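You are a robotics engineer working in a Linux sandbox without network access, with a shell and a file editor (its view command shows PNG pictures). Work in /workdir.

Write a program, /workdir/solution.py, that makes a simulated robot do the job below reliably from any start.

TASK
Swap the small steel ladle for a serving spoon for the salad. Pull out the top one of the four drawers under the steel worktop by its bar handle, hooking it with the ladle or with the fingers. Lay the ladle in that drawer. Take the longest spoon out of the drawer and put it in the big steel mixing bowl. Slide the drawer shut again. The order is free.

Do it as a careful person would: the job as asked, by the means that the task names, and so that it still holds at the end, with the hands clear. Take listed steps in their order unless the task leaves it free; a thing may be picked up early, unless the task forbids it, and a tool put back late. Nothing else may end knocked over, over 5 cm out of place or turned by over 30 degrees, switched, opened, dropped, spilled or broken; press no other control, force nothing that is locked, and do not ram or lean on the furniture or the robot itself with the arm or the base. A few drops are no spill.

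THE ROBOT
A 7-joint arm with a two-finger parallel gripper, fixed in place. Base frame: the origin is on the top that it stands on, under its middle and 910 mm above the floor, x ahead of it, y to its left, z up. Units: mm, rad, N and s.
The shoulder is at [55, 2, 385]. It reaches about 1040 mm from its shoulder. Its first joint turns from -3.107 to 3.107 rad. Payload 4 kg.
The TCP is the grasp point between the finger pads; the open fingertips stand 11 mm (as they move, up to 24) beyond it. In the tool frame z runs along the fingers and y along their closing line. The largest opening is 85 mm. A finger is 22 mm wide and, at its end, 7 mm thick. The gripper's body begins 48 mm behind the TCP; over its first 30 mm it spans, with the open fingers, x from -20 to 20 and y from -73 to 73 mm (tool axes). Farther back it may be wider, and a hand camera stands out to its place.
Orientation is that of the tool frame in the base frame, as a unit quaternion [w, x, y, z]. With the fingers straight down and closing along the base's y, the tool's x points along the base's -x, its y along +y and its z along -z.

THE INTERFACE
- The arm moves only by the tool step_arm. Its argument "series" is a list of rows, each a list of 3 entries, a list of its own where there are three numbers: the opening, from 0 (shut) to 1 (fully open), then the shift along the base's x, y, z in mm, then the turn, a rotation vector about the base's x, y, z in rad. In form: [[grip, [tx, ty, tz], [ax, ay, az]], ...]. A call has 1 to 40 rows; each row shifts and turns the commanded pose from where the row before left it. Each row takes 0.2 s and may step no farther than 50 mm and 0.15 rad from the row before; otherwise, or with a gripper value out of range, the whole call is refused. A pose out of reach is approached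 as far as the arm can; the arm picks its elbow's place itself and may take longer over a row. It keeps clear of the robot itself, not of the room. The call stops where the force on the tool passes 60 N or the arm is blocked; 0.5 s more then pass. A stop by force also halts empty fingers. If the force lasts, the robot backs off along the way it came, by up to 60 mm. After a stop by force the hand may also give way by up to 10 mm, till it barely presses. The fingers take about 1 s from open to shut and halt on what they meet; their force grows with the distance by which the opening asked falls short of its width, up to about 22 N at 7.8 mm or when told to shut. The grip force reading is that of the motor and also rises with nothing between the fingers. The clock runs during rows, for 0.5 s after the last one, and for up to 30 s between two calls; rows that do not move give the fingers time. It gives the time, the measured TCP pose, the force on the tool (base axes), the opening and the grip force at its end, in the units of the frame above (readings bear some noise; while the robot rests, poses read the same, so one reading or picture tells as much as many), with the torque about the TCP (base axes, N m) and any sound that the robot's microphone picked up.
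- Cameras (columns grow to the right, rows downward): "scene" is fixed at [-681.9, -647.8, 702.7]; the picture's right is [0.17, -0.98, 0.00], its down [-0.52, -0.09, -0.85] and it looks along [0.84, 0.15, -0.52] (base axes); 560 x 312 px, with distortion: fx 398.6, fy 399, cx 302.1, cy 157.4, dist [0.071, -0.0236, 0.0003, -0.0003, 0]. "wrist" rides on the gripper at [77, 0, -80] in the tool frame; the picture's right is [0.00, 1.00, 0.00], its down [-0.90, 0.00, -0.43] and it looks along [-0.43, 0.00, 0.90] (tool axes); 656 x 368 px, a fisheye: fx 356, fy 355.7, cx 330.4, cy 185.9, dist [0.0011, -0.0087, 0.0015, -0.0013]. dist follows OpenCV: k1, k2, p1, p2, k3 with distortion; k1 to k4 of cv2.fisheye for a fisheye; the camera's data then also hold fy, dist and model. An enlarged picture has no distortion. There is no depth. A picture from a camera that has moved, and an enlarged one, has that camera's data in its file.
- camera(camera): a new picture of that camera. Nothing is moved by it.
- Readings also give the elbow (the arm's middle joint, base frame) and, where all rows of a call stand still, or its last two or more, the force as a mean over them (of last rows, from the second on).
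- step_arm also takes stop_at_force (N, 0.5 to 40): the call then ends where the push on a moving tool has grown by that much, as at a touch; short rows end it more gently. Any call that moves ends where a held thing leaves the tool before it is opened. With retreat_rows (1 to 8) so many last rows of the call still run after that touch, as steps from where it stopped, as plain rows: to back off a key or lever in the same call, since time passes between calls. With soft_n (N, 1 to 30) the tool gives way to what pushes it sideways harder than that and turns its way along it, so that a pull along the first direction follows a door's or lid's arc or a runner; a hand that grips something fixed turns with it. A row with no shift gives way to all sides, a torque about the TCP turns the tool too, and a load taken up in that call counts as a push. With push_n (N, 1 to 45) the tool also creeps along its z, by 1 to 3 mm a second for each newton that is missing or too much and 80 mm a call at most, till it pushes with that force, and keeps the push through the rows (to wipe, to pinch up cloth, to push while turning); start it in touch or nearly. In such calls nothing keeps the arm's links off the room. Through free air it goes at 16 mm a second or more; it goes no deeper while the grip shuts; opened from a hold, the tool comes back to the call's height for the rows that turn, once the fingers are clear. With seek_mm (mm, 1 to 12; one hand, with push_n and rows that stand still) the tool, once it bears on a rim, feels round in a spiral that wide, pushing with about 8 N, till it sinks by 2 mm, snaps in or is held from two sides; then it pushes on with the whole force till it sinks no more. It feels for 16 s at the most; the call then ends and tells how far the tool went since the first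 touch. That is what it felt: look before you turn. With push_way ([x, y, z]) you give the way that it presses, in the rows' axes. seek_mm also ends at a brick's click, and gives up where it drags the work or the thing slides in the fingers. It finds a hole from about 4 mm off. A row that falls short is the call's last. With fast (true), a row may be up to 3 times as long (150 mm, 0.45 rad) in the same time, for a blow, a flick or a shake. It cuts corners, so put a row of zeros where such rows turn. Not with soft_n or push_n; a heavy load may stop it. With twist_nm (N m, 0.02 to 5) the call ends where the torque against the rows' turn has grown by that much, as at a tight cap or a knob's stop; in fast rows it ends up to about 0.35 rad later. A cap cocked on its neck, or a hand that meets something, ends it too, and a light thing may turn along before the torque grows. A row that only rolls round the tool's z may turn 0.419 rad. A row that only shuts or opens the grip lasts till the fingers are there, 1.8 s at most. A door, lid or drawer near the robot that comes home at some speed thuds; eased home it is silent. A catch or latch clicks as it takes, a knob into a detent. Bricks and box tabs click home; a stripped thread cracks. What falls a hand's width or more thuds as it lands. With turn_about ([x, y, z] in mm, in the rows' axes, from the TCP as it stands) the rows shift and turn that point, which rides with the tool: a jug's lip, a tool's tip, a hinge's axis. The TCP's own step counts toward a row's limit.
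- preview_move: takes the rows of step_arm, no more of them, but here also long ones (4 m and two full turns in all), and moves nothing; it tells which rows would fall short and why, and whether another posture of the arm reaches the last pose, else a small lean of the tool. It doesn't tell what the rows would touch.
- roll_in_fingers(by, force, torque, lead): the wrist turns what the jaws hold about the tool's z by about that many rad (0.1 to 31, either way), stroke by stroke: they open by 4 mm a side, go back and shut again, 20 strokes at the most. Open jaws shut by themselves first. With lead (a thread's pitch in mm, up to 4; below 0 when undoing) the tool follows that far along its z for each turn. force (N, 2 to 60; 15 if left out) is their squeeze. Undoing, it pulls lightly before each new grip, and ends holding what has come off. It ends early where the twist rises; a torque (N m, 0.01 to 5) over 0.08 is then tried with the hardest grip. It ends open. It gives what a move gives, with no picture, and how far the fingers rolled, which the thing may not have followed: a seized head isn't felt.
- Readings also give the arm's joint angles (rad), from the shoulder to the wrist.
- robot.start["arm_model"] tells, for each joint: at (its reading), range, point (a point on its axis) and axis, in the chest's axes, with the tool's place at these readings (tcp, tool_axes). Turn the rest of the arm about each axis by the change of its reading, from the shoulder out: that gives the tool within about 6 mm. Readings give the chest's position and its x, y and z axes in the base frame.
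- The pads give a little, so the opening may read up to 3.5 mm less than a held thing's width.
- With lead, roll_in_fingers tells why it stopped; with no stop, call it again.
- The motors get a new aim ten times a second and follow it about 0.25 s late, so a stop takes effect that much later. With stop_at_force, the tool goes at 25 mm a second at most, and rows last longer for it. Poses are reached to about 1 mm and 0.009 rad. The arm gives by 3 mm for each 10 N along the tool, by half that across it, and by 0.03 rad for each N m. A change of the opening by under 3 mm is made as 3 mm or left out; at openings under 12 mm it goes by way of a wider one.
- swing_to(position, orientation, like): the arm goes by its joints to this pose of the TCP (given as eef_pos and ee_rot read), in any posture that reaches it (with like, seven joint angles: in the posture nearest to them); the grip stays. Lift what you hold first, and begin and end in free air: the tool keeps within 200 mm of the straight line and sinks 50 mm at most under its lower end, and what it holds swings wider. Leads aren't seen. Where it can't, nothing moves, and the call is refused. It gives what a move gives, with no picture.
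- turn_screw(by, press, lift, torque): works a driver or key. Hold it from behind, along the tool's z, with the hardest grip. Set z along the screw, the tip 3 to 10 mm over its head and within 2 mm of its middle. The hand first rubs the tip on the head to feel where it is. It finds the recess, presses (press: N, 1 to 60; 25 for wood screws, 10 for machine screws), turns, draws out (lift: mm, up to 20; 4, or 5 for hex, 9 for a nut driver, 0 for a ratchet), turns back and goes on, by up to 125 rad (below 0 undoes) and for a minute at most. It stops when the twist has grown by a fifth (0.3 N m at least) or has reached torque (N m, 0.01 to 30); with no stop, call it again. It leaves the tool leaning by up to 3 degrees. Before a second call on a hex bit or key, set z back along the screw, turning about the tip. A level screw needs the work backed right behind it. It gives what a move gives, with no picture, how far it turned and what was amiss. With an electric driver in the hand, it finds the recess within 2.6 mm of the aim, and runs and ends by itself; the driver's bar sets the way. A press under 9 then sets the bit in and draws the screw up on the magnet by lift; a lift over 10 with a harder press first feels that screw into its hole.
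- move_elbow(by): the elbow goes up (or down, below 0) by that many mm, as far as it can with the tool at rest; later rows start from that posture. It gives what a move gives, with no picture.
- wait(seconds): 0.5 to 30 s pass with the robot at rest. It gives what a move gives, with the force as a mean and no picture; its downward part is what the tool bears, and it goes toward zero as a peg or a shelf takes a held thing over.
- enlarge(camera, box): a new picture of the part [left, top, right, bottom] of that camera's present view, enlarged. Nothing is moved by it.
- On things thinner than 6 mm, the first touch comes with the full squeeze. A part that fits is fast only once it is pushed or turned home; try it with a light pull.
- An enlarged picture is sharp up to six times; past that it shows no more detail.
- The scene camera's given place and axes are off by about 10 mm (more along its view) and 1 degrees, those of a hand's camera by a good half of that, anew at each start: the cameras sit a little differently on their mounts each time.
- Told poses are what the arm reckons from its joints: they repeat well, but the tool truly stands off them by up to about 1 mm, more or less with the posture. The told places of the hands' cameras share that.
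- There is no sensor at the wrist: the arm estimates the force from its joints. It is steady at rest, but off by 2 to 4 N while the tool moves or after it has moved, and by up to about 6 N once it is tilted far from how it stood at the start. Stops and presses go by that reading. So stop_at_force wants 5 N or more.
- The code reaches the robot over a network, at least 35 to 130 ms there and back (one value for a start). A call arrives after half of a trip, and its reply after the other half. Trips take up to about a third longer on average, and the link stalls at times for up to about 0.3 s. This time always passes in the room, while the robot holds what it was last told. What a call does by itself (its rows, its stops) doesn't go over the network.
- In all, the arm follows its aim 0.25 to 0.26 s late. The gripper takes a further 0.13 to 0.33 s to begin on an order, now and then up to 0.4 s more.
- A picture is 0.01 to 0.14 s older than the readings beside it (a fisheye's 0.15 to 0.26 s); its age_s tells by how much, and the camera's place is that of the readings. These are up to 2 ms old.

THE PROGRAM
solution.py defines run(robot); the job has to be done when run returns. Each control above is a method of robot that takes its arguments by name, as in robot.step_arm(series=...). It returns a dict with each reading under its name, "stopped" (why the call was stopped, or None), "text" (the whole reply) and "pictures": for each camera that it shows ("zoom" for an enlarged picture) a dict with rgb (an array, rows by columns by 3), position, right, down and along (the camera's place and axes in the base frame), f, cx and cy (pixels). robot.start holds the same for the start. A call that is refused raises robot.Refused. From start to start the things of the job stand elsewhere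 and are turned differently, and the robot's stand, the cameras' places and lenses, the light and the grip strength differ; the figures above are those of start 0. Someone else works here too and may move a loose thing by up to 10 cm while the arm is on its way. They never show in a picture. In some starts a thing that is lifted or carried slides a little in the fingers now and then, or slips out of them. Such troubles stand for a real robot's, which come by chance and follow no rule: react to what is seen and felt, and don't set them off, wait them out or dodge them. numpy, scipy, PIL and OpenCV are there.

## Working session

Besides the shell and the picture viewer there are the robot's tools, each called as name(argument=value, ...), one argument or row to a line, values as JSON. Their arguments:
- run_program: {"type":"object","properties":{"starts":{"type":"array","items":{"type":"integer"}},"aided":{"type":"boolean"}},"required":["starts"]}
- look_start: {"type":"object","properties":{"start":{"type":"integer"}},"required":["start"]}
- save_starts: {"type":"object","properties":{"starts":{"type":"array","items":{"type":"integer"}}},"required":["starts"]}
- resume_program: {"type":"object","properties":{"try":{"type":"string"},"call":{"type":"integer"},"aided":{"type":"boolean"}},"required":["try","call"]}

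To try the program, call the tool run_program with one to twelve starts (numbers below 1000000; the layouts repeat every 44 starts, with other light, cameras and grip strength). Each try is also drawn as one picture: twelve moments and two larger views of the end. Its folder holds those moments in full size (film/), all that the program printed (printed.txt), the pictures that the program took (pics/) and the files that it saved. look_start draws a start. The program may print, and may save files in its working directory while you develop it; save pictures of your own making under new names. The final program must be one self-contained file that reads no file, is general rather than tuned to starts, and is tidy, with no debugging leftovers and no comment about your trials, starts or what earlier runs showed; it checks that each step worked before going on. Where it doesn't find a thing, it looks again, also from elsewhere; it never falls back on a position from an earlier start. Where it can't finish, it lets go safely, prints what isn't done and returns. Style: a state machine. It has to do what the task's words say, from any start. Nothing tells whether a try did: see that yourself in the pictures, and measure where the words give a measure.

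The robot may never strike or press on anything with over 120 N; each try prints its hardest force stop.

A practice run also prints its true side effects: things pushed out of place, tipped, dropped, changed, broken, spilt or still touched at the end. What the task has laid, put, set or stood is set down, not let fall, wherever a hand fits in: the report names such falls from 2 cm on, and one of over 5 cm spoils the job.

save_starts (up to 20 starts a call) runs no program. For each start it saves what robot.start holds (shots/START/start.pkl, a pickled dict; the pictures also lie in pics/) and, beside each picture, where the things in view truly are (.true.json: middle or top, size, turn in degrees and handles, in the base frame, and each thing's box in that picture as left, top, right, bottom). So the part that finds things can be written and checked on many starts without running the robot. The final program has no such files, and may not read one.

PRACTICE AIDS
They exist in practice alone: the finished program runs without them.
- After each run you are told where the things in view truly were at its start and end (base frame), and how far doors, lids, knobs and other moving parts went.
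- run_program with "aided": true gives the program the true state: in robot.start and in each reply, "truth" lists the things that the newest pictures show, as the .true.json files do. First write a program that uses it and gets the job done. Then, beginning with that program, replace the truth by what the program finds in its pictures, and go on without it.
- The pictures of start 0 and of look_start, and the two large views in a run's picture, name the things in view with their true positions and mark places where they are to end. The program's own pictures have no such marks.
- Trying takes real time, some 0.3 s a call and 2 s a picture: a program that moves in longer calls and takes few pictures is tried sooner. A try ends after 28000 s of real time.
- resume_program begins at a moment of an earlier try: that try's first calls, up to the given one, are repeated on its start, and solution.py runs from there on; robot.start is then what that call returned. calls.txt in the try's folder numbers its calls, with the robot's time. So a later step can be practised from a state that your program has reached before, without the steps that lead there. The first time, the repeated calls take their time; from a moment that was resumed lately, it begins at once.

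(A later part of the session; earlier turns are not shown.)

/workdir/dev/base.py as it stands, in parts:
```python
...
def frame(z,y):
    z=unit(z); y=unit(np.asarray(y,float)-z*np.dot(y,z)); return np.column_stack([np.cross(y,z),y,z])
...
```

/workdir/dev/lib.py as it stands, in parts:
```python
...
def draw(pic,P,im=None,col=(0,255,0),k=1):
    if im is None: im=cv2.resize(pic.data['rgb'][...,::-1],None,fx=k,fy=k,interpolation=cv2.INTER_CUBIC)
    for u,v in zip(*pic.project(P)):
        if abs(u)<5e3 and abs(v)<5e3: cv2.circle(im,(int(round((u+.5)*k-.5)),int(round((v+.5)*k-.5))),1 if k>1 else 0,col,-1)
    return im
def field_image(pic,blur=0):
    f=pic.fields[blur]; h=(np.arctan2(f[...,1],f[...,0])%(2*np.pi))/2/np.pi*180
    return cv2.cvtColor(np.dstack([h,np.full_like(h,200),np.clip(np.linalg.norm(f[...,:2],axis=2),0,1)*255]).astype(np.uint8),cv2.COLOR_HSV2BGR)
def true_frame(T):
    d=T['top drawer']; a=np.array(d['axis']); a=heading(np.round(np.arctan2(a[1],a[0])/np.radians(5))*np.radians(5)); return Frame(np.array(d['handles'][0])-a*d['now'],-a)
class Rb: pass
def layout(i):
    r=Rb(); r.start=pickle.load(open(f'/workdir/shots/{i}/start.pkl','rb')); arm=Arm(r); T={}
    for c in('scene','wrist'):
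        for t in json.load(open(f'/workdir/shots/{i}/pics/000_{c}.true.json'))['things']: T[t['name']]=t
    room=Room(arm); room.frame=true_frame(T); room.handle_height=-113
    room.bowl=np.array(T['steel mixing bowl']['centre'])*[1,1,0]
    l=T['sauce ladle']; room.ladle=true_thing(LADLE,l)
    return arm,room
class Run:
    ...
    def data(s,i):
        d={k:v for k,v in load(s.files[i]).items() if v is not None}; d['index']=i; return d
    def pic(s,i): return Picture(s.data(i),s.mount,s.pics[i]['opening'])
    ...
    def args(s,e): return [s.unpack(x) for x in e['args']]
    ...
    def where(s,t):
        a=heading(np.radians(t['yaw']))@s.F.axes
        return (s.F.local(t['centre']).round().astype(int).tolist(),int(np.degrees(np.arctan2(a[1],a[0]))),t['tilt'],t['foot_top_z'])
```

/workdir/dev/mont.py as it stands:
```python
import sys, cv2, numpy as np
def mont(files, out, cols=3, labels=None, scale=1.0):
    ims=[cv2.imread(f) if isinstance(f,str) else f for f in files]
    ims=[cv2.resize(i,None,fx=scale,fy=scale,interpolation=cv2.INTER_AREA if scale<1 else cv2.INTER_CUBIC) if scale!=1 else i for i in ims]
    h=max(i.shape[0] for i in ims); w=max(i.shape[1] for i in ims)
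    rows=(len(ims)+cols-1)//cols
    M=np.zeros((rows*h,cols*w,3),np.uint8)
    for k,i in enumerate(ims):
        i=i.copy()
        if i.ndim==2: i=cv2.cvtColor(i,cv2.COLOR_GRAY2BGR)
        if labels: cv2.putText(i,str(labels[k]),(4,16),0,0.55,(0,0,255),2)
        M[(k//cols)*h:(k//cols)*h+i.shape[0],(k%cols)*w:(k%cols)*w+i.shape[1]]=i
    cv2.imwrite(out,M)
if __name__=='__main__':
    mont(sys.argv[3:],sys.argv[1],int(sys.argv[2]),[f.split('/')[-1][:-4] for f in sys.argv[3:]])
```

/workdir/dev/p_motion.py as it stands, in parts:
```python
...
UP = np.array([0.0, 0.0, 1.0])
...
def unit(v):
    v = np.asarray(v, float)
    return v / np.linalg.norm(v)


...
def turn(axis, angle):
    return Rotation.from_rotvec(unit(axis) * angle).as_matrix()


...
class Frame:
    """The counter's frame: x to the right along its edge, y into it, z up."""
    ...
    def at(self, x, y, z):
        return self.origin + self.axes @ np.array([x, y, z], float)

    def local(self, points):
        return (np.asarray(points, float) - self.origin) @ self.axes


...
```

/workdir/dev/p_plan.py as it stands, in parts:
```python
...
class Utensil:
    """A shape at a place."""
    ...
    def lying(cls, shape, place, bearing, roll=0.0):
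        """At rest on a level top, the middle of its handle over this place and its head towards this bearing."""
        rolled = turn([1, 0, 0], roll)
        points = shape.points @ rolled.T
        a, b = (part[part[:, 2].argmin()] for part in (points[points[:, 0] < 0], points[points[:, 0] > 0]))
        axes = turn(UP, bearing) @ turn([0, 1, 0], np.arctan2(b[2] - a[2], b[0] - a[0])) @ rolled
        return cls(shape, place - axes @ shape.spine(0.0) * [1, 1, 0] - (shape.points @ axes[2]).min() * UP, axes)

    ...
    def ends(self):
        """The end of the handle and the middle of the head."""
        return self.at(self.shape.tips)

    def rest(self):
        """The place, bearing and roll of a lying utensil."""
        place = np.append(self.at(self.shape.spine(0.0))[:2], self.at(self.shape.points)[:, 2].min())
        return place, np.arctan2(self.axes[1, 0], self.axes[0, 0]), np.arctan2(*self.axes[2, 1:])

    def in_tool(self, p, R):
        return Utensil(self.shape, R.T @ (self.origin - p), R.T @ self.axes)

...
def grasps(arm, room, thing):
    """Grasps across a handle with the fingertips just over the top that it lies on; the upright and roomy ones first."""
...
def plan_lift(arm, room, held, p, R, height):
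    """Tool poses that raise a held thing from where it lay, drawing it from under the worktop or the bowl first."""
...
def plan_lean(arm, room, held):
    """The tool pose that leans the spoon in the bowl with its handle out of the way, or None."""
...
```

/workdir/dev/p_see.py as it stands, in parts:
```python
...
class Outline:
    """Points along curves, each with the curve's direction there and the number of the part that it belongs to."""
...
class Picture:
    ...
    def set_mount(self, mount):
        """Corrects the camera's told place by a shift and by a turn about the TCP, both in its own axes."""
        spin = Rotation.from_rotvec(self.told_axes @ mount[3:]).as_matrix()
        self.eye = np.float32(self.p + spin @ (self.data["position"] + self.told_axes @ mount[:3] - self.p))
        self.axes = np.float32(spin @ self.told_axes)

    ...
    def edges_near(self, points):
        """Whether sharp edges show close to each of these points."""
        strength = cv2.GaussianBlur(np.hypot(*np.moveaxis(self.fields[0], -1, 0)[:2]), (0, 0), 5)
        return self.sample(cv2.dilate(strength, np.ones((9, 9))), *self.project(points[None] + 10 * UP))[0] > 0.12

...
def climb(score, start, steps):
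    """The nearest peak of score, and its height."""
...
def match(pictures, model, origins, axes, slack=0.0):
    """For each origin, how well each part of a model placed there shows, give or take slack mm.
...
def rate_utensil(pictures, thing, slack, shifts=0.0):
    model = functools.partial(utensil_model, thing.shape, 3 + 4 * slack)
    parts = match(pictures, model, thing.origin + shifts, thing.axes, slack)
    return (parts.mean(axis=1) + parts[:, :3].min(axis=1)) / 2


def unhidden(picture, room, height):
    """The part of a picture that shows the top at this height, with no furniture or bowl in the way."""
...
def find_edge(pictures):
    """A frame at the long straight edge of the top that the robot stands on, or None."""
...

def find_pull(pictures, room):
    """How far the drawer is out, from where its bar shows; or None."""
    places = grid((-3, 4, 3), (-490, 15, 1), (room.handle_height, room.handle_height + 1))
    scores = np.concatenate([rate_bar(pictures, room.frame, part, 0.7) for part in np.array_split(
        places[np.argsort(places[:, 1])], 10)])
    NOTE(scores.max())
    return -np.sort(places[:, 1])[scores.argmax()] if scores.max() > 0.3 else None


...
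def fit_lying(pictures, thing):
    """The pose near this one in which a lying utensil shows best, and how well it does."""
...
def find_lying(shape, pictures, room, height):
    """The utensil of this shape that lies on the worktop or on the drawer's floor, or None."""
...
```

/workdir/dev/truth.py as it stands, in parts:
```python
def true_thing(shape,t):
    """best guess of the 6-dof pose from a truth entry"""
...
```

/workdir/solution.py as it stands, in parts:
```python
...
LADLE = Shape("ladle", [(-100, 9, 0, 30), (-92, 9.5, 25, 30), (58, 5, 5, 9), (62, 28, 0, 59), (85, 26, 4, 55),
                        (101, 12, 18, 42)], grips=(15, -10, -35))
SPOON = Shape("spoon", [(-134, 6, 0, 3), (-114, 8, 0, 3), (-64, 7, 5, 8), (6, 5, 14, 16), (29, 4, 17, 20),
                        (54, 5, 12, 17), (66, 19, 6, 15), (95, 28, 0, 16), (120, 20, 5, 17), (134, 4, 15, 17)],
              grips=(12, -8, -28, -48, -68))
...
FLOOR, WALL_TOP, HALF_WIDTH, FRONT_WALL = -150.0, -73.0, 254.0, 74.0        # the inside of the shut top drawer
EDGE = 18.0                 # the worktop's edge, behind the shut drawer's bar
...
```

```bash
cd /workdir; (timeout 500 python dev/fake.py "[0,24,28,22]" > /tmp/fake.txt 2>&1 &) ; timeout 500 python dev/ev.py find_bowl 4 $(cat dev/R8); cat /tmp/fake.txt
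```

```text
45 2 find_things 2 [0.5, 0.5, 0.0] [0.64] 5.0s
45 8 take_spoon 1 [-1.6, -0.1, 0.0] [0.68] 0.7s
45 10 take_spoon 2 [-1.4, -0.1, 0.0] [0.62] 1.7s
45 34 withdraw 1 [-1.3, -0.3, 0.0] [0.7] 0.6s
46 2 find_things 2 [0.8, -0.9, 0.0] [0.69] 2.1s
46 9 put_spoon 1 [1.3, 0.4, 0.0] [0.26] 0.8s
46 18 withdraw 1 [0.1, -0.6, 0.0] [0.68] 0.7s
66 2 find_things 2 [-0.5, 0.0, 0.0] [0.64] 1.8s
66 9 put_spoon 1 [-1.5, 0.9, 0.0] [0.32] 0.6s
66 18 withdraw 1 [-1.1, -0.9, 0.0] [0.64] 1.7s
44 2 find_things 2 [-3.1, -1.4, 0.0] [0.66] 1.6s
44 13 take_spoon 1 [-2.2, 0.5, 0.0] [0.75] 0.6s
44 15 take_spoon 2 [-2.1, 0.7, 0.0] [0.72] 1.9s
44 102 withdraw 1 [-1.8, -0.8, 0.0] [0.71] 0.6s
68 2 find_things 2 [-0.2, -0.1, 0.0] [0.73] 2.4s
68 9 put_spoon 1 [-0.1, 0.9, 0.0] [0.3] 0.7s
68 57 withdraw 1 [-0.4, 0.2, 0.0] [0.64] 0.7s
72 2 find_things 2 [0.3, -0.4, 0.0] [0.73] 3.3s
72 9 put_spoon 1 [-0.6, -0.5, 0.0] [0.35] 0.9s
72 33 withdraw 1 [0.5, 0.3, 0.0] [0.81] 0.7s
74 2 find_things 2 [0.4, 0.4, 0.0] [0.7] 2.1s
74 9 put_spoon 1 [0.0, 0.5, 0.0] [0.3] 0.6s
74 18 withdraw 1 [1.1, 0.7, 0.0] [0.72] 1.5s
87 2 find_things 2 [-1.1, -1.1, 0.0] [0.75] 2.9s
87 9 put_spoon 1 [-1.6, -0.6, 0.0] [0.44] 0.6s
87 48 withdraw 1 [-1.4, -2.3, 0.0] [0.78] 1.4s
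0 ['Done.'] [] 672 6
24 ['Done.'] [] 674 4
28 ['Done.'] [] 714 4
```

```bash
cd /workdir; cat /tmp/fake.txt; cat > /tmp/a.py <<'E'
exec(open('/workdir/dev/lib.py').read())
fs=[];lab=[]
for r in ('020_start46','020_start66','020_start74','020_start87'):
    R=Run(r)
    for e in R.finds:
        if e['name']=='find_bowl' and e['state']=='put_spoon':
            i=e['args'][0][1][0][1]; fs.append(R.files[i]); lab.append(f'{R.start}:{i}'); break
mont(fs,'/workdir/dev/m.png',2,labels=lab,scale=.8)
print(cv2.imread(fs[0]).shape)
E
python /tmp/a.py
```

```text
0 ['Done.'] [] 672 6
24 ['Done.'] [] 674 4
28 ['Done.'] [] 714 4
22 ['TAKE_SPOON: no grasp of the spoon is in reach', 'Not done: the longest spoon is not in the bowl.'] ['survey'] 715 32
(656, 656, 3)
```

View /workdir/dev/m.png

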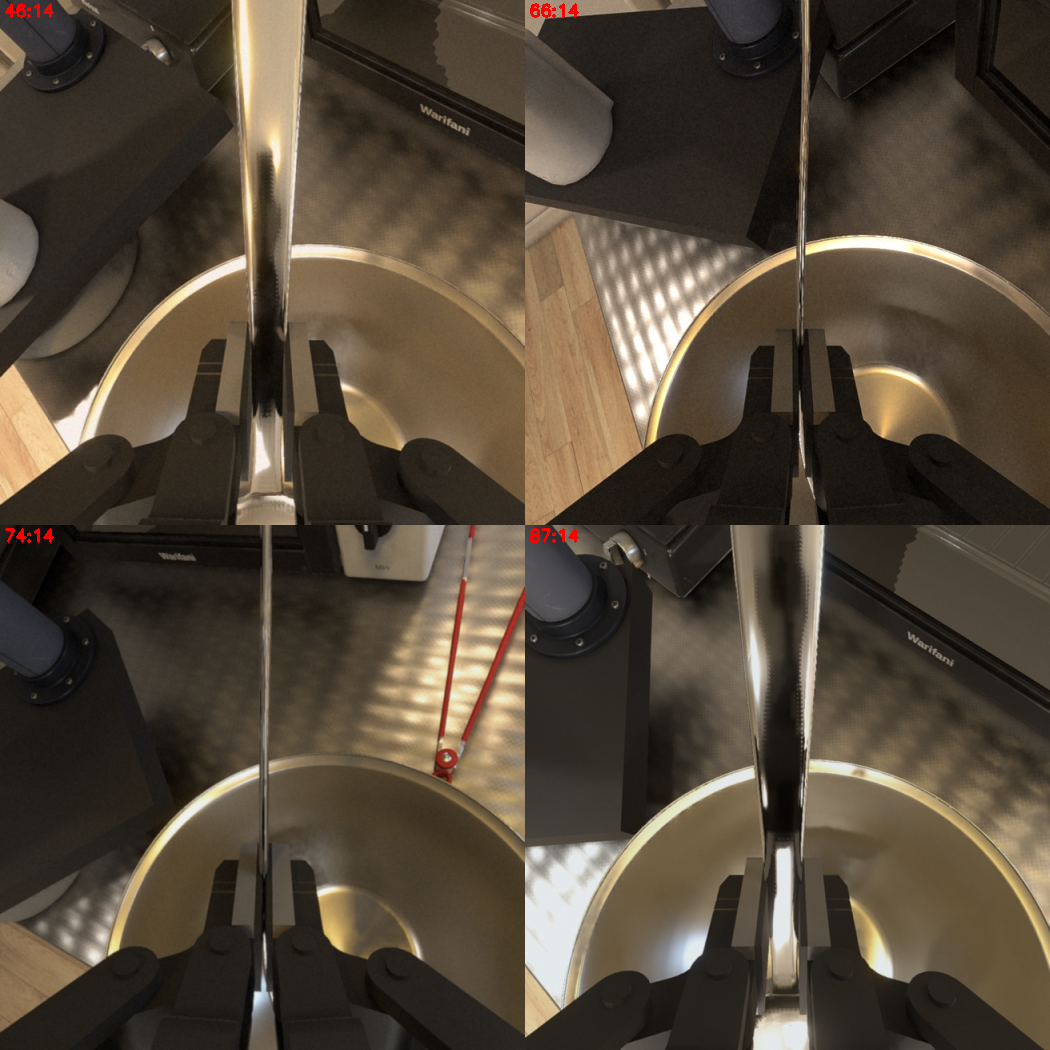

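```bash
cd /workdir; timeout 560 python dev/ev.py find_lying 4 $(cat dev/R8)
```

```text
45 3 find_things ladle 2 [[-2, 0, 0], [-2, -1, 0]] [[0.66, 0.32, 0.29, 0.36, 0.26, 0.17]] 3.6s
45 7 take_spoon spoon 2 [[-4, 1, 1], [-4, -6, 0]] [[0.64, 0.47, 0.33, 0.29, 0.44]] 2.4s
45 29 take_ladle ladle 1 [[1, 1, 0], [1, 0, 0]] [[0.61, 0.27, 0.23, 0.22, 0.35, 0.18]] 1.4s
46 3 find_things ladle 2 [[-1, 3, 0], [-1, 1, 0]] [[0.54, 0.26, 0.38, 0.23, 0.2, 0.21]] 3.5s
46 7 take_spoon spoon 2 [[-1, -1, 0], [-1, 0, 0]] [[0.7, 0.4, 0.42, 0.26, 0.24]] 2.3s
46 13 take_ladle ladle 1 [[-1, 1, 0], [-1, 1, 0]] [[0.72, 0.34, 0.28, 0.39, 0.25, 0.32]] 1.7s
66 3 find_things ladle 2 [[1, 3, 1], [1, 0, 0]] [[0.57, 0.39, 0.27, 0.16, 0.38]] 3.4s
66 7 take_spoon spoon 2 [[-1, 3, 0], [-1, 1, 0]] [[0.58, 0.23, 0.2, 0.21]] 2.2s
66 13 take_ladle ladle 1 [[1, 2, 0], [1, 1, 0]] [[0.72, 0.36, 0.21, 0.23, 0.44]] 1.3s
44 3 find_things ladle 2 [[1, 3, 1], [1, 0, 0]] [[0.5, 0.31, 0.28, 0.36, 0.22, 0.32]] 3.6s
44 7 take_spoon spoon 2 [[0, -10, 2], [0, 4, -1]] [[0.63, 0.34, 0.29, 0.31]] 2.1s
44 8 take_spoon spoon 3 [[0, -10, 2], [0, 4, -1]] [[0.63, 0.35, 0.3, 0.3]] 3.4s
44 9 take_spoon spoon 5 [[0, -10, 2], [0, 4, -1]] [[0.63, 0.31, 0.49, 0.37]] 7.3s
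68 3 find_things ladle 2 [[-269, -61, -2], [-440, -220, -4]] [[0.39, 0.37, 0.3, 0.41, 0.23, 0.23]] 4.1s
68 7 take_spoon spoon 2 [[-3, -2, 0], [-3, 3, 0]] [[0.64, 0.25, 0.26, 0.28]] 3.0s
68 13 take_ladle ladle 1 [[0, 2, 0], [0, 1, 0]] [[0.67, 0.21, 0.23, 0.33, 0.22]] 2.0s
68 16 take_ladle ladle 1 [[-2, -2, -1], [-2, 2, 2]] [[0.6, 0.23, 0.21, 0.2, 0.26, 0.23]] 1.7s
72 3 find_things ladle 2 [[0, -3, 0], [0, 0, 0]] [[0.7, 0.33, 0.32, 0.28, 0.28, 0.31]] 4.4s
72 7 take_spoon spoon 2 [[-1, 1, 0], [-1, 0, 0]] [[0.71, 0.45, 0.33, 0.28, 0.25, 0.28]] 2.0s
72 13 take_ladle ladle 1 [[0, -2, 0], [0, 0, 0]] [[0.33, 0.33, 0.74, 0.33, 0.24]] 1.5s
72 16 take_ladle ladle 1 [[1, -2, 1], [1, -1, 0]] [[0.32, 0.66, 0.27, 0.22, 0.33, 0.22]] 1.5s
74 3 find_things ladle 2 [[0, 1, 0], [0, -1, 0]] [[0.63, 0.26, 0.33, 0.32, 0.16, 0.24]] 4.3s
74 7 take_spoon spoon 2 [[-1, 3, 3], [-1, 1, 1]] [[0.71, 0.28, 0.27, 0.24, 0.23]] 2.7s
74 13 take_ladle ladle 1 [[0, 0, 0], [0, 0, 0]] [[0.71, 0.42, 0.39, 0.35, 0.28, 0.24]] 1.4s
87 3 find_things ladle 2 [[1, -2, 0], [1, 0, 0]] [[0.67, 0.31, 0.23, 0.25, 0.28, 0.28]] 3.7s
87 7 take_spoon spoon 2 [[3, 4, 1], [3, 3, 0]] [[0.62, 0.25, 0.25, 0.29]] 2.1s
87 13 take_ladle ladle 1 [[1, 0, 0], [1, 0, 0]] [[0.68, 0.28, 0.3, 0.27, 0.3]] 1.4s
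87 16 take_ladle ladle 1 FALSE [[0.31, 0.26, 0.3, 0.23, 0.3, 0.24], [0.47, 0.41, 0.26, 0.32, 0.24]] 3.4s
```

```bash
cd /workdir; cat > /tmp/a.py <<'E'
exec(open('/workdir/dev/lib.py').read())
ims=[]
for r,k in (('020_start68',3),('020_start87',16)):
    R=Run(r); e=R.finds[k]; A=R.args(e); got=find_lying(*A); t=true_thing(LADLE,e['T']['sauce ladle']); print(R.where(e['T']['sauce ladle']))
    for p in A[1]:
        im=draw(p,got.at(LADLE.points),col=(0,0,255))
        if t: im=draw(p,t.at(LADLE.points[:28]),im)
        ims.append(im)
cv2.imwrite('/workdir/dev/m.png',np.hstack(ims))
E
python /tmp/a.py
```

```text
([139, 200, 30], -179, 0, [0.0, 59.0])
([74, -240, -120], -165, 1, [-150.0, -90.0])
```

View /workdir/dev/m.png

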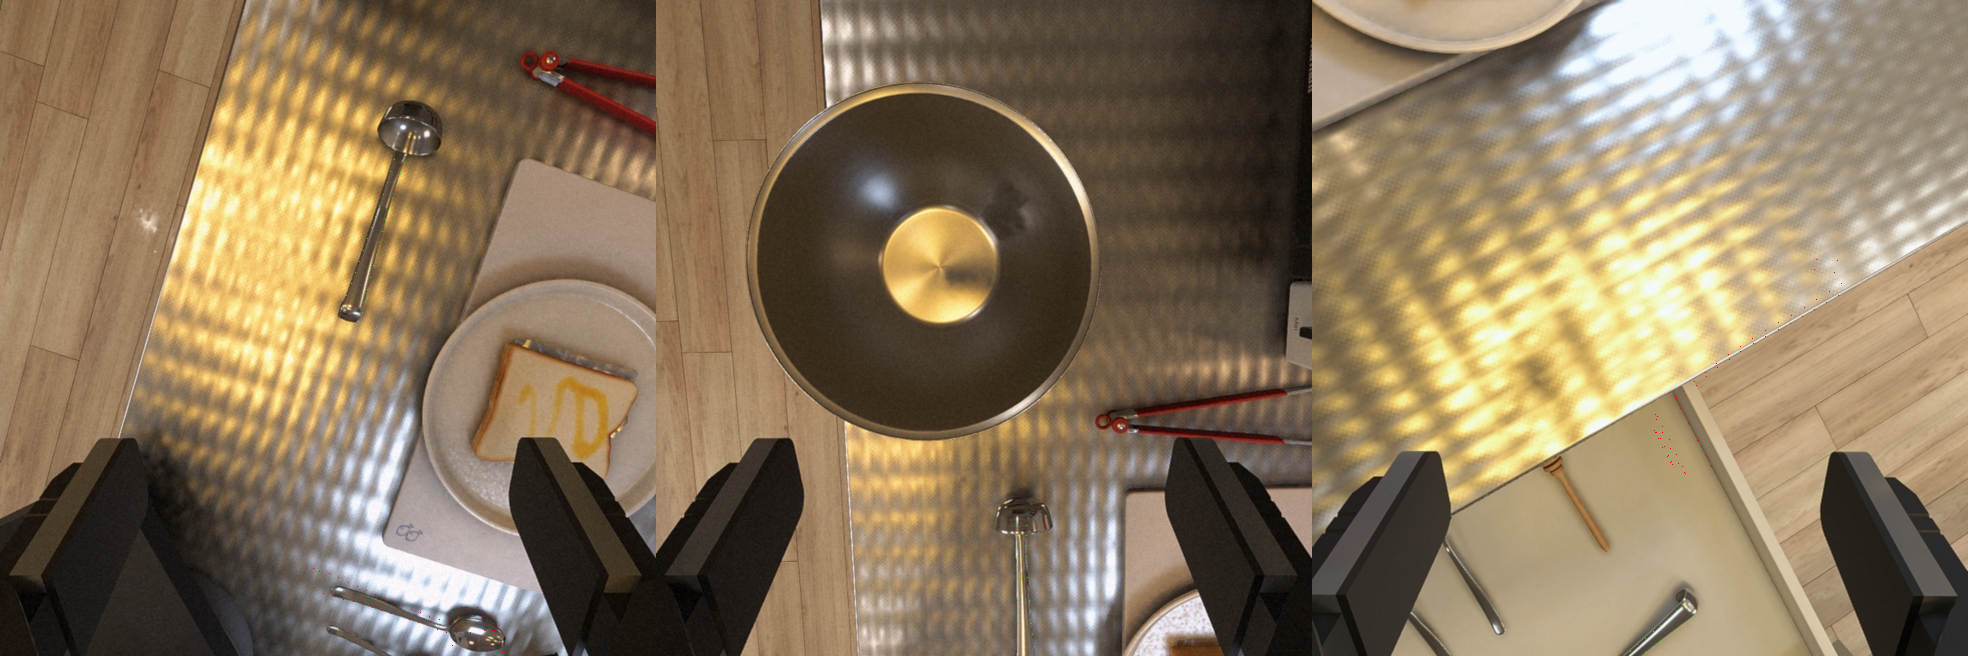

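```bash
cd /workdir; cat > /tmp/a.py <<'E'
exec(open('/workdir/dev/lib.py').read())
ims=[]
for r,k in (('020_start68',3),):
    R=Run(r); e=R.finds[k]; A=R.args(e); t=true_thing(LADLE,e['T']['sauce ladle'])
    P=[unhidden(p,A[2],0) for p in A[1]]
    for ps in (P,P[:1],P[1:]):
        for sl in (3.5,2.5,1): print(sl,rate_utensil(ps,t,sl),match(ps,functools.partial(utensil_model,LADLE,3+4*sl),t.origin,t.axes,sl).round(2))
        f,q=fit_lying(ps,t); print(q,(f.ends()-t.ends()).round(1))
    print([p.edges_near(t.rest()[0][None]) for p in P])
    for p in P:
        im=field_image(p); ims.append(draw(p,t.at(LADLE.points[:28]),im))
cv2.imwrite('/workdir/dev/m.png',np.hstack(ims))
E
python /tmp/a.py
```

```text
3.5 [0.44283384] [[0.83 0.86 0.34 0.16]]
2.5 [0.42334586] [[0.76 0.78 0.33 0.18]]
1 [0.35541803] [[0.58 0.61 0.29 0.18]]
0.39008572697639465 [[-2.1  0.7  0.1]
 [-0.  -1.3  0. ]]
3.5 [0.5925695] [[0.85 0.92 0.5  0.49]]
2.5 [0.58633435] [[0.79 0.85 0.51 0.51]]
1 [0.5138973] [[0.57 0.66 0.48 0.47]]
0.6165707111358643 [[-0.4  2.   0.4]
 [ 0.8  0.8 -0.2]]
3.5 [0.29204887] [[ 0.81  0.8   0.18 -0.17]]
2.5 [0.25872216] [[ 0.71  0.72  0.16 -0.14]]
1 [0.19751514] [[ 0.6   0.55  0.11 -0.11]]
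0.37329021096229553 [[-3.1 -2.4  0.6]
 [-1.3 -4.2 -0.4]]
[array([ True]), array([ True])]
```

View /workdir/dev/m.png

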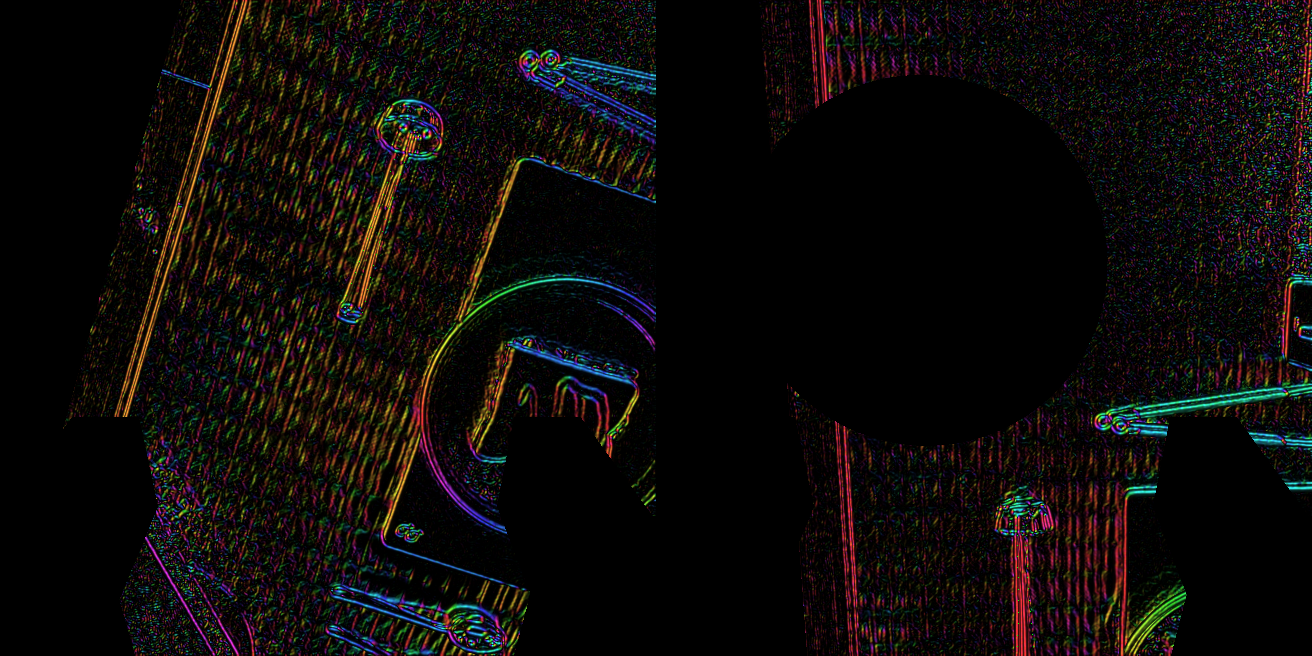

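```bash
cd /workdir; cat > /tmp/a.py <<'E'
exec(open('/workdir/dev/lib.py').read())
rows=[]
for r in ('020_start46','020_start66','020_start87'):
    R=Run(r); ims=[]
    for e in R.finds:
        if e['name'] in('fit_bar','find_pull'):
            for x in e['args'][0][1]:
                p=R.pic(x[1]); pull=0 if e['name']=='fit_bar' else e['T']['top drawer']['now']
                if len(ims)<4: 
                    im=p.data['rgb'][...,::-1].copy(); cv2.putText(im,f"{R.start} {e['state']} {pull}",(5,20),0,.7,(0,0,255),2); ims.append(cv2.resize(im,None,fx=.72,fy=.72,interpolation=cv2.INTER_AREA))
    rows.append(np.hstack(ims))
cv2.imwrite('/workdir/dev/m.png',np.vstack(rows))
E
python /tmp/a.py; grep -h -i "sound\|click\|thud" runs/020_start46/spy.txt | cut -c1-400 | head
```

```text
114 shut_drawer step_arm {'stop_at_force': 25, 'n': 15, 'd': [0.0, 50.0, 0.0], 'g': 0.0} -> t229.6 [521.7, -137.7, -112.2] F[-2.1, -0.5, -3.0] o0.0 q[-0.63, 1.37, -0.01, 1.7, -1.59, 0.52, 0.69] ['heard: click', "stopped in row 14: the force on the tool changed by as much as was asked; the commanded pose now lies on the row's line, as far along as the tool got"]
```

View /workdir/dev/m.png

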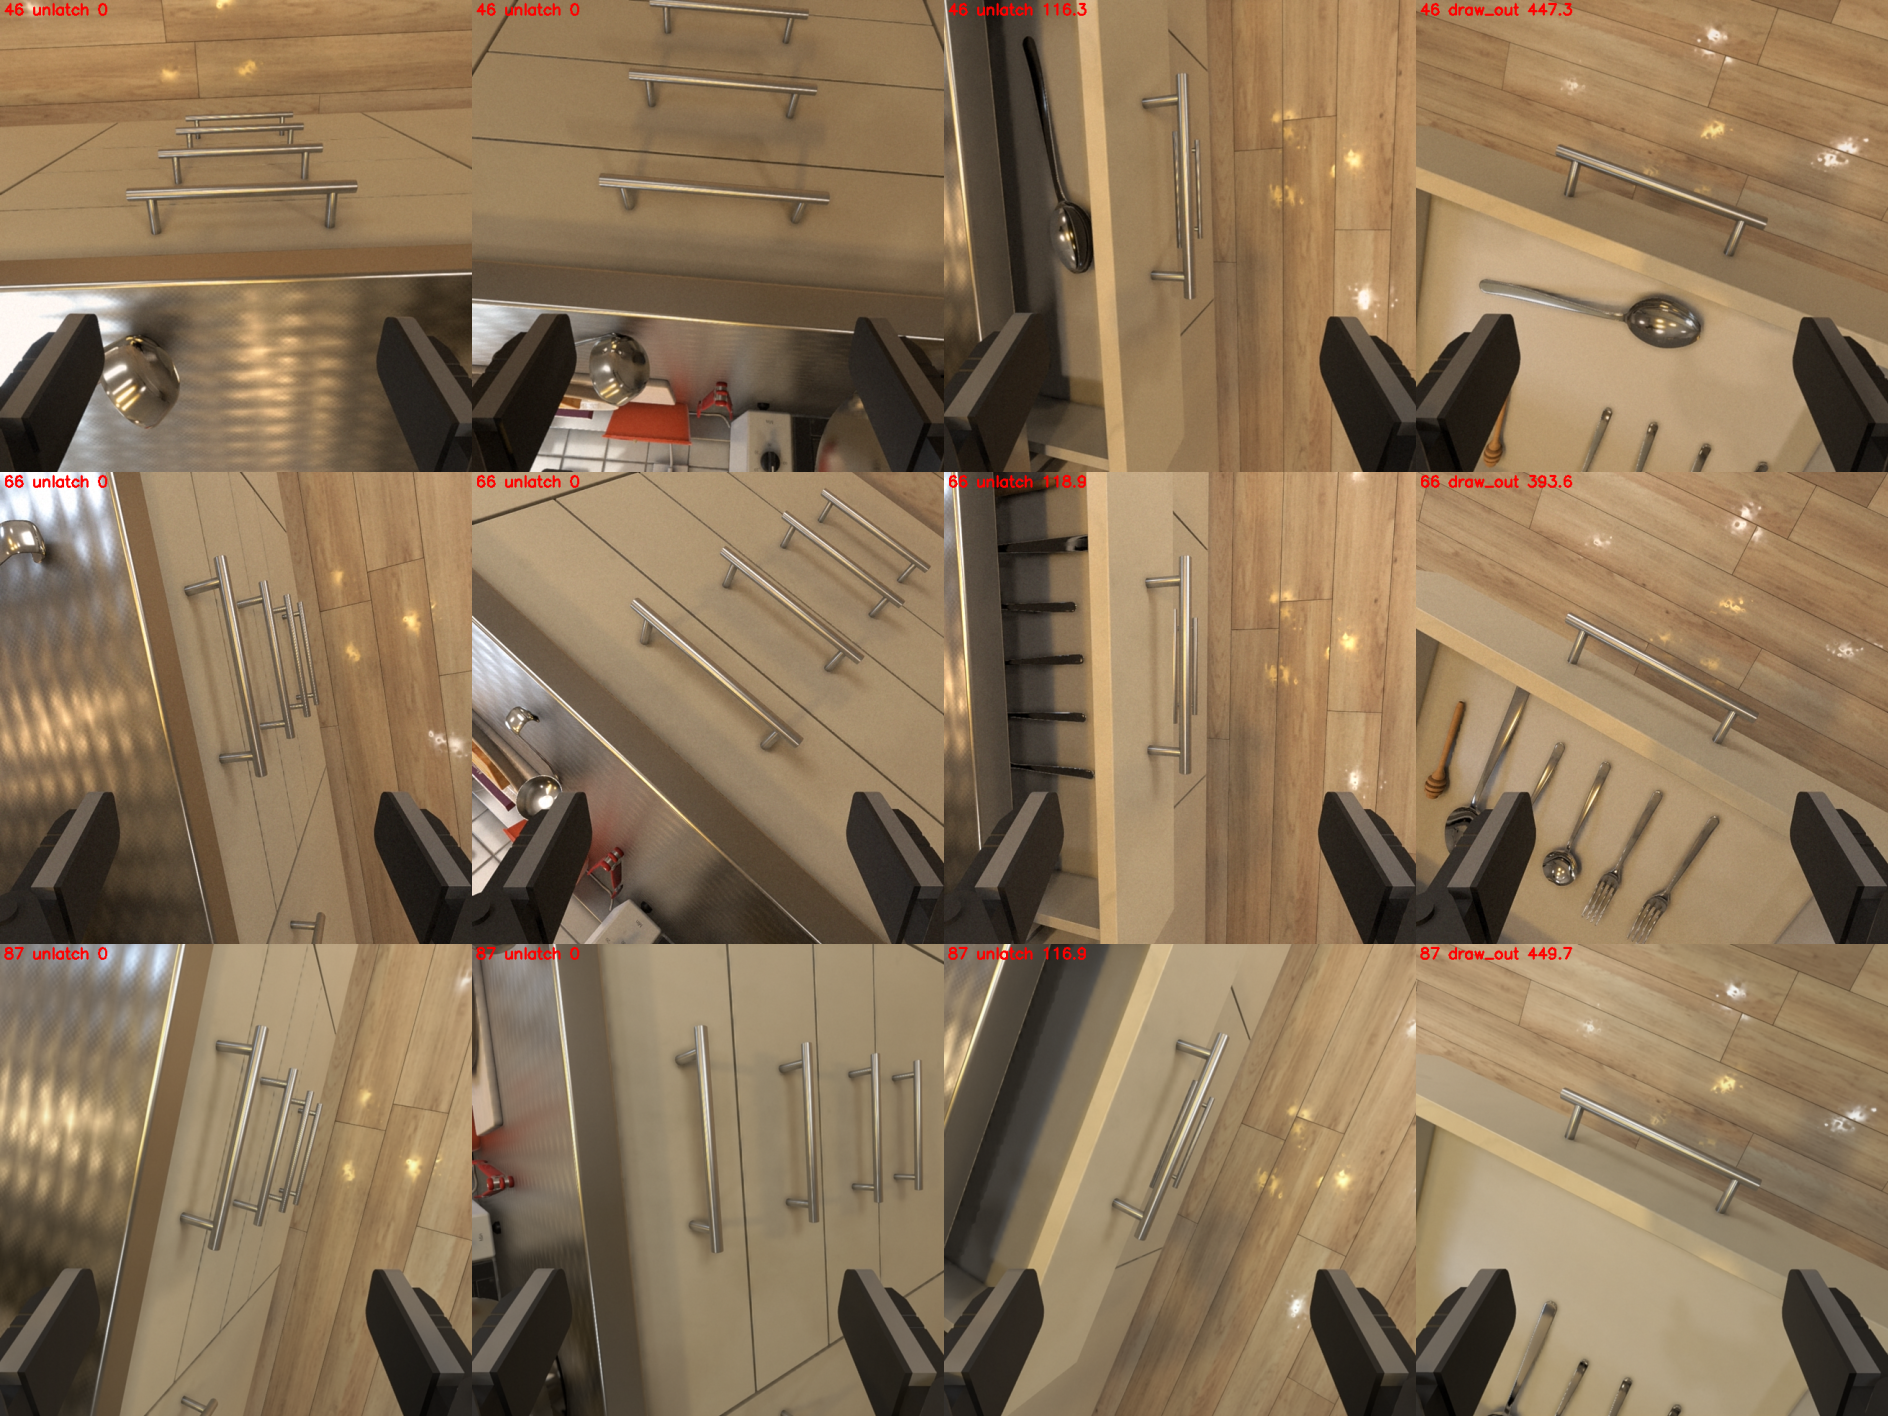

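```bash
cd /workdir; cat > /tmp/a.py <<'E'
exec(open('/workdir/dev/lib.py').read())
@functools.lru_cache(maxsize=None)
def bm(*toward):
    x,y=np.eye(3)[:2]; side,post=unit(np.cross(x,toward)),unit(np.cross(y,toward)); far=unit(np.array(toward)*[-1,0,-1])
    L=lambda os:[[s*side-98*x,s*side+98*x] for s in os]
    return Outline(L((6,-6)),L((-3,0,3)),L((10,-10)),
      [[s*100*x-5*side,s*100*x+5*side] for s in(1,-1)],
      [[t*80*x+s*4.6*post+9*y,t*80*x+s*4.6*post+38*y] for s in(1,-1) for t in(1,-1)],
      [[t*80*x+40*y+4.6*(np.sin(a)*post+np.cos(a)*far) for a in np.linspace(-1,1,5)] for t in(1,-1)],
      [[t*80*x+s*4.6*post+44*y,t*80*x+s*4.6*post+58*y] for s in(1,0,-1) for t in(1,-1)],
      [[t*80*x+s*post+9*y,t*80*x+s*post+38*y] for s in(2,0,-2) for t in(1,-1)],spacing=3)
res=[]
for r in open('dev/R8').read().split():
    R=Run(r); done=set()
    for e in R.finds:
        if e['name'] in('fit_bar','find_pull'):
            for x in e['args'][0][1]:
                if x[1] in done: continue
                done.add(x[1]); p=R.pic(x[1]); pull=0 if e['name']=='fit_bar' else e['T']['top drawer']['now']
                c=R.F.at(0,-pull,-113); side=unit(np.cross(R.F.x,p.eye-c)); side*=np.sign(side@R.F.y)
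                o=np.arange(-14,14.1,1)
                res.append((R.start,x[1],pull,match([p],bm,c+o[:,None]*side,R.F.axes,0.5)))
pickle.dump(res,open('/tmp/barprof.pkl','wb'))
M=np.array([r[3] for r in res]); np.set_printoptions(linewidth=200)
print(len(M))
for i,n in enumerate('sil inner outer ends posts feet past postin'.split()): print(f'{n:7}',(100*M[:,::2,i].mean(0)).round().astype(int))
for w in ([1,0,0,.5,.6,0,0,0],[1,1,-1,.5,.6,0,0,0],[.5,1,-1,.5,.6,.5,0,0],[.5,1,-1,1,.6,1,-.5,0],[0,1,-1,1,.6,1,-.5,0],[0,0,0,1,.6,1,-.5,0]):
    print(w,(M@w).argmax(1)-14)
E
python /tmp/a.py
```

```text
48
sil     [12 26 34 39 42 45 38 51 49 48 42 37 29 27 19]
inner   [ 9 11 19 29 41 56 69 67 68 61 49 37 24 12  6]
outer   [43 44 41 39 32 31 23 21 14 24 31 35 39 37 29]
ends    [ -6  -7 -11 -12 -13 -18 -23 -22 -22 -23 -22 -20 -19 -18 -16]
posts   [-7  1 11 20 29 36 41 42 38 33 27 23 18 14 11]
feet    [-47 -50 -49 -49 -50 -49 -48 -27   5   4   3   2   2   1   1]
past    [ 28  20  12   3  -4  -6  -4  -3  -3  -5  -6  -6  -8 -10  -9]
postin  [ 6 16 27 39 50 60 66 67 63 55 49 42 37 31 26]
[1, 0, 0, 0.5, 0.6, 0, 0, 0] [ 0  0 -7  1  1  1  1  1 -5  0 -1  0  2  1 -3 -7 -8  2  1  2  0  0 -4  4  0  0 -5 -4 -6  0 -1  0  0  0  0 -1 -1 -1 -1  5 -7 -1  1  1  1  2  2  1]
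[1, 1, -1, 0.5, 0.6, 0, 0, 0] [ 0  1  2  1  1  1  0  1  2  1 -1  0  1  1  1  2  1  4  4  2  0  0 -3  3  3  0 -4 -4  2  2  2  0  1 -1 -1  2 -1  0  1  5  2 -1  4  1  3  2  2  4]
[0.5, 1, -1, 0.5, 0.6, 0.5, 0, 0] [ 2  1  2  1  2  4  2  1  1  1  0  2  4  2  3  4  2  4  4  2  3  1  3  3  3  1  2  2  2  2  2  0  1 -1 -1  2  1  0  1  3  2  1  4  1  3  4  3  4]
[0.5, 1, -1, 1, 0.6, 1, -0.5, 0] [2 1 2 2 2 4 2 1 1 1 0 2 4 2 3 4 3 4 4 2 3 1 3 3 3 6 2 2 2 2 2 0 1 0 0 2 1 0 1 3 2 1 4 1 3 4 3 4]
[0, 1, -1, 1, 0.6, 1, -0.5, 0] [2 1 2 3 2 3 2 7 1 1 1 2 4 2 3 4 3 4 4 3 3 3 3 3 2 6 2 2 2 2 2 0 1 0 0 1 1 0 1 3 2 1 3 7 3 4 4 3]
[0, 0, 0, 1, 0.6, 1, -0.5, 0] [ 2  8  2 10  2  3  2  7  1  1  0  2  3  7  3  3  3  3  3  9  2  3  2  3  2 12  1  1  1  2  1  6  1  0  0  1  1  7  1  4  2  0  3  6  3  3  4  3]
```

```bash
cd /workdir; cp dev/p_see.py dev/p_see_v1.py; cat > /tmp/a.py <<'E'
exec(open('/workdir/dev/lib.py').read())
def fit_edge(pictures, frame, mount, free):
    def moved(x):
        m=mount.copy(); m[free]+=x[2:]
        for picture in pictures: picture.set_mount(m)
        return Frame(frame.at(0,x[1],0),turn(UP,x[0])@frame.y),m
    def score(x,slack):
        f,_=moved(x)
        return np.mean([match([p],edge_model,f.at(0,EDGE,0),f.axes,slack)[0,0] for p in pictures])
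    best=np.zeros(2+len(free))
    for slack in (3,1.5,.7):
        best,q=climb(lambda x:score(x,slack),best,slack*np.array([.002,1]+[.003]*len(free)))
    return *moved(best),q
for r in open('dev/R8').read().split():
    R=Run(r); P=R.args(R.finds[0])[0]; R.mount=R.finds[2]['mount']; Q=R.args(R.finds[2])[0]
    f=find_edge(P); f=Frame(f.at(f.local(R.F.origin)[0],0,0),f.y)
    err=lambda a:[round(np.dot(a.at(x,0,0)-R.F.origin,R.F.y),1) for x in(-300,0,300)]
    g,m,q=fit_edge(P+Q,f,R.mount,[5])
    print(R.start,err(f),'->',err(g),round(q,2),(1000*R.mount[3:]).round(1),(1000*m[5]).round(1),'eye y',[int(R.F.local(p.eye)[1]) for p in P+Q])
E
python /tmp/a.py; grep -c "heard: click" runs/020*/spy.txt
```

```text
45 [np.float64(1.7), np.float64(2.8), np.float64(3.8)] -> [np.float64(2.3), np.float64(2.9), np.float64(3.4)] 0.31 [10.4  1.7 -3.1] -3.1 eye y [-132, 112, -14, -14, 168, 156]
46 [np.float64(3.1), np.float64(2.5), np.float64(1.8)] -> [np.float64(2.3), np.float64(2.3), np.float64(2.4)] 0.42 [ -4.6  -0.7 -12.2] -14.2 eye y [-57, 193, 65, 64, 167, 169]
66 [np.float64(4.4), np.float64(4.7), np.float64(5.1)] -> [np.float64(3.8), np.float64(4.3), np.float64(4.8)] 0.41 [6.9 5.  2.6] -1.9 eye y [-62, 189, 60, 59, 173, 169]
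44 [np.float64(-1.3), np.float64(1.0), np.float64(3.4)] -> [np.float64(-1.0), np.float64(0.6), np.float64(2.1)] 0.43 [-0.2  0.1 -4. ] -0.7 eye y [9, 263, 134, 133, 166, 167]
68 [np.float64(5.4), np.float64(3.0), np.float64(0.7)] -> [np.float64(2.8), np.float64(2.4), np.float64(2.0)] 0.26 [-15.3  -1.    0.2] 2.1 eye y [208, -42, 80, 79, 170, 171]
72 [np.float64(2.4), np.float64(3.6), np.float64(4.8)] -> [np.float64(2.9), np.float64(2.7), np.float64(2.5)] 0.28 [-7.9  4.5  6.7] 10.4 eye y [-95, 156, 26, 26, 170, 166]
74 [np.float64(0.0), np.float64(0.6), np.float64(1.2)] -> [np.float64(-0.6), np.float64(1.3), np.float64(3.1)] 0.29 [-4.7 -1.9 -4. ] -8.2 eye y [-121, 128, 0, -1, 169, 169]
87 [np.float64(-0.6), np.float64(-1.3), np.float64(-1.9)] -> [np.float64(2.4), np.float64(2.7), np.float64(3.0)] 0.38 [ 7.7  1.4 -3.1] -6.1 eye y [-138, 109, -17, -17, 171, 159]
runs/020_start44/spy.txt:1
runs/020_start45/spy.txt:1
runs/020_start46/spy.txt:1
runs/020_start66/spy.txt:1
runs/020_start68/spy.txt:1
runs/020_start72/spy.txt:1
runs/020_start74/spy.txt:1
runs/020_start87/spy.txt:1
```

```bash
cd /workdir; cat > /tmp/a.py <<'E'
exec(open('/workdir/dev/lib.py').read())
for r in open('dev/R8').read().split():
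    R=Run(r); print(R.start,[(e['state'][:4],round(float(e['args'][1][1]['pulled'][1]),1),e['T']['top drawer']['now']) for e in R.finds if e['name']=='find_pull'])
E
python /tmp/a.py; grep "shut_drawer step" runs/020_start44/spy.txt | cut -c1-230
```

```text
45 [('unla', 116.7, 116.7), ('draw', 444.9, 448.5), ('shut', 448.5, 448.5), ('shut', 2.4, 0.0)]
46 [('unla', 116.4, 116.3), ('draw', 443.8, 447.3), ('shut', 447.3, 447.3), ('shut', 2.7, -0.0)]
66 [('unla', 118.3, 118.9), ('draw', 388.2, 393.6), ('shut', 393.6, 393.6), ('shut', 0.3, 0.0)]
44 [('unla', 117.0, 117.3), ('draw', 399.0, 402.8), ('shut', 402.8, 402.8), ('shut', 3.8, 0.0)]
68 [('unla', 117.5, 117.2), ('draw', 398.3, 401.9), ('shut', 401.9, 401.9), ('shut', 3.4, 0.0)]
72 [('unla', 117.2, 117.0), ('draw', 444.2, 447.2), ('shut', 447.2, 447.2), ('shut', 2.3, 0.0)]
74 [('unla', 116.8, 116.6), ('draw', 444.7, 447.9), ('shut', 447.9, 447.9), ('shut', 2.2, -0.0)]
87 [('unla', 116.5, 116.9), ('draw', 444.9, 449.7), ('shut', 449.7, 449.7), ('shut', 1.0, 0.0)]
479 shut_drawer step_arm {'n': 10, 'd': [-232.0, -105.0, -58.0], 'g': 1.0} -> t753.1 [50.5, -791.9, 126.0] F[-0.5, -0.1, 0.7] o85.3 q[-1.62, 1.33, 0.1, 0.44, -0.26, 1.14, -0.3] ['mean force: [-0.44, -0.18, 0.76]']
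482 shut_drawer step_arm {'n': 1, 'd': [0, 0, 0], 'g': 0.0} -> t756.5 [50.7, -791.7, 125.8] F[-0.4, -0.1, 0.5] o0.0 q[-1.62, 1.33, 0.1, 0.44, -0.26, 1.14, -0.3] ['mean force: [-0.46, -0.04, 0.6]']
483 shut_drawer step_arm {'n': 8, 'd': [-82.0, 50.0, -156.0], 'g': 0.0} -> t758.8 [-31.3, -742.3, -30.6] F[0.1, 0.8, 1.4] o0.0 q[-2.06, 1.5, -0.31, 0.86, -0.61, 0.66, 0.18] ['mean force: [0.13, 0.58, 0.72]']
484 shut_drawer step_arm {'n': 5, 'd': [27.0, -27.0, -46.0], 'g': 0.0} -> t760.4 [-4.1, -769.2, -76.7] F[0.6, 0.2, 1.4] o0.0 q[-1.97, 1.64, -0.28, 0.64, -0.61, 0.7, 0.11] ['mean force: [0.85, -0.17, 1.38]']
485 shut_drawer step_arm {'stop_at_force': 10, 'n': 10, 'd': [18.0, -18.0, -30.0], 'g': 0.0} -> t763.0 [14.1, -787.3, -106.6] F[0.9, 0.2, 1.0] o0.0 q[-1.9, 1.77, -0.25, 0.42, -0.6, 0.77, 0.03] ['mean force: [1.04, 0.03, 0.84]']
486 shut_drawer step_arm {'n': 33, 'd': [275.0, 269.0, -5.0], 'g': 0.0} -> t770.2 [287.6, -519.7, -111.1] F[-2.1, -1.5, 0.3] o0.0 q[-2.03, 1.72, -0.77, 1.53, -0.65, 0.04, 0.52] ['mean force: [-1.96, -1.37, 0.43]']
487 shut_drawer step_arm {'stop_at_force': 25, 'n': 15, 'd': [35.0, 35.0, 0.0], 'g': 0.0} -> t773.8 [304.8, -501.2, -111.6] F[-17.7, -15.4, -1.7] o0.0 q[-2.07, 1.8, -0.87, 1.62, -0.6, -0.15, 0.54] ['mean force: [-17.68, -15.29, -1
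488 shut_drawer step_arm {'n': 6, 'd': [-63.0, 10.0, 56.0], 'g': 0.0} -> t775.6 [261.0, -472.3, -55.2] F[0.7, -0.5, 0.8] o0.0 q[-2.18, 1.64, -0.82, 1.79, -0.61, -0.07, 0.52] ['mean force: [0.59, -0.09, 0.85]']
489 shut_drawer step_arm {'n': 4, 'd': [-20.0, -19.0, -0.0], 'g': 0.0} -> t777.0 [241.0, -491.5, -54.8] F[0.3, 2.1, 0.8] o0.0 q[-2.2, 1.63, -0.81, 1.77, -0.6, -0.07, 0.51] ['mean force: [0.21, 2.04, 0.75]']
490 shut_drawer step_arm {'n': 1, 'd': [0, 0, 0], 'g': 1.0} -> t779.0 [241.2, -491.2, -55.0] F[0.3, 2.1, 0.8] o85.3 q[-2.2, 1.63, -0.81, 1.77, -0.6, -0.07, 0.51] ['mean force: [0.32, 2.14, 0.78]']
491 shut_drawer step_arm {'n': 10, 'd': [83.0, -64.0, 181.0], 'g': 1.0} -> t781.7 [323.9, -556.8, 126.7] F[0.8, -1.1, 0.9] o85.3 q[-1.12, 0.93, 0.15, 1.36, -0.38, 0.76, -0.31] ['mean force: [0.73, -1.02, 1.24]']
```

```bash
cd /workdir; cat > /tmp/a.py <<'E'
exec(open('/workdir/dev/lib.py').read())
R=Run('020_start66'); e=[e for e in R.finds if e['name']=='find_lying' and e['state']=='take_spoon'][0]; print(R.where(e['T']['serving spoon']))
arm,room=layout(22); F=room.frame; print(F.local(arm.shoulder),F.local(room.bowl),F.local(room.ladle.origin))
for X,Y,yaw in((135,203,90),):
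    room.pulled=400; th=Utensil.lying(SPOON,F.at(X,Y-400,FLOOR),np.arctan2(F.x[1],F.x[0])+np.radians(yaw))
    n=0
    for p,Rr in itertools.islice(grasps(arm,room,th),150):
        held=th.in_tool(p,Rr); a=plan_lean(arm,room,held); b=plan_lift(arm,room,held,p,Rr,170); n+=1
        if n%15==1: print(n,held.origin.round(),(Rr[:,2]@F.axes).round(2),a is not None,b is not None)
    print(n)
E
python /tmp/a.py
```

```text
([135, -172, -139], 89, 0, [-150.0, -128.0])
[-657.68001718  125.79429637  384.7       ] [-296.9848481   231.93102423    0.        ] [ 94.07663441 168.77486676  -0.6920042 ]
1 [28. 11. 28.] [ 0.59 -0.   -0.81] True False
16 [-20. -11.  41.] [ 0.54 -0.41 -0.74] False False
16
```

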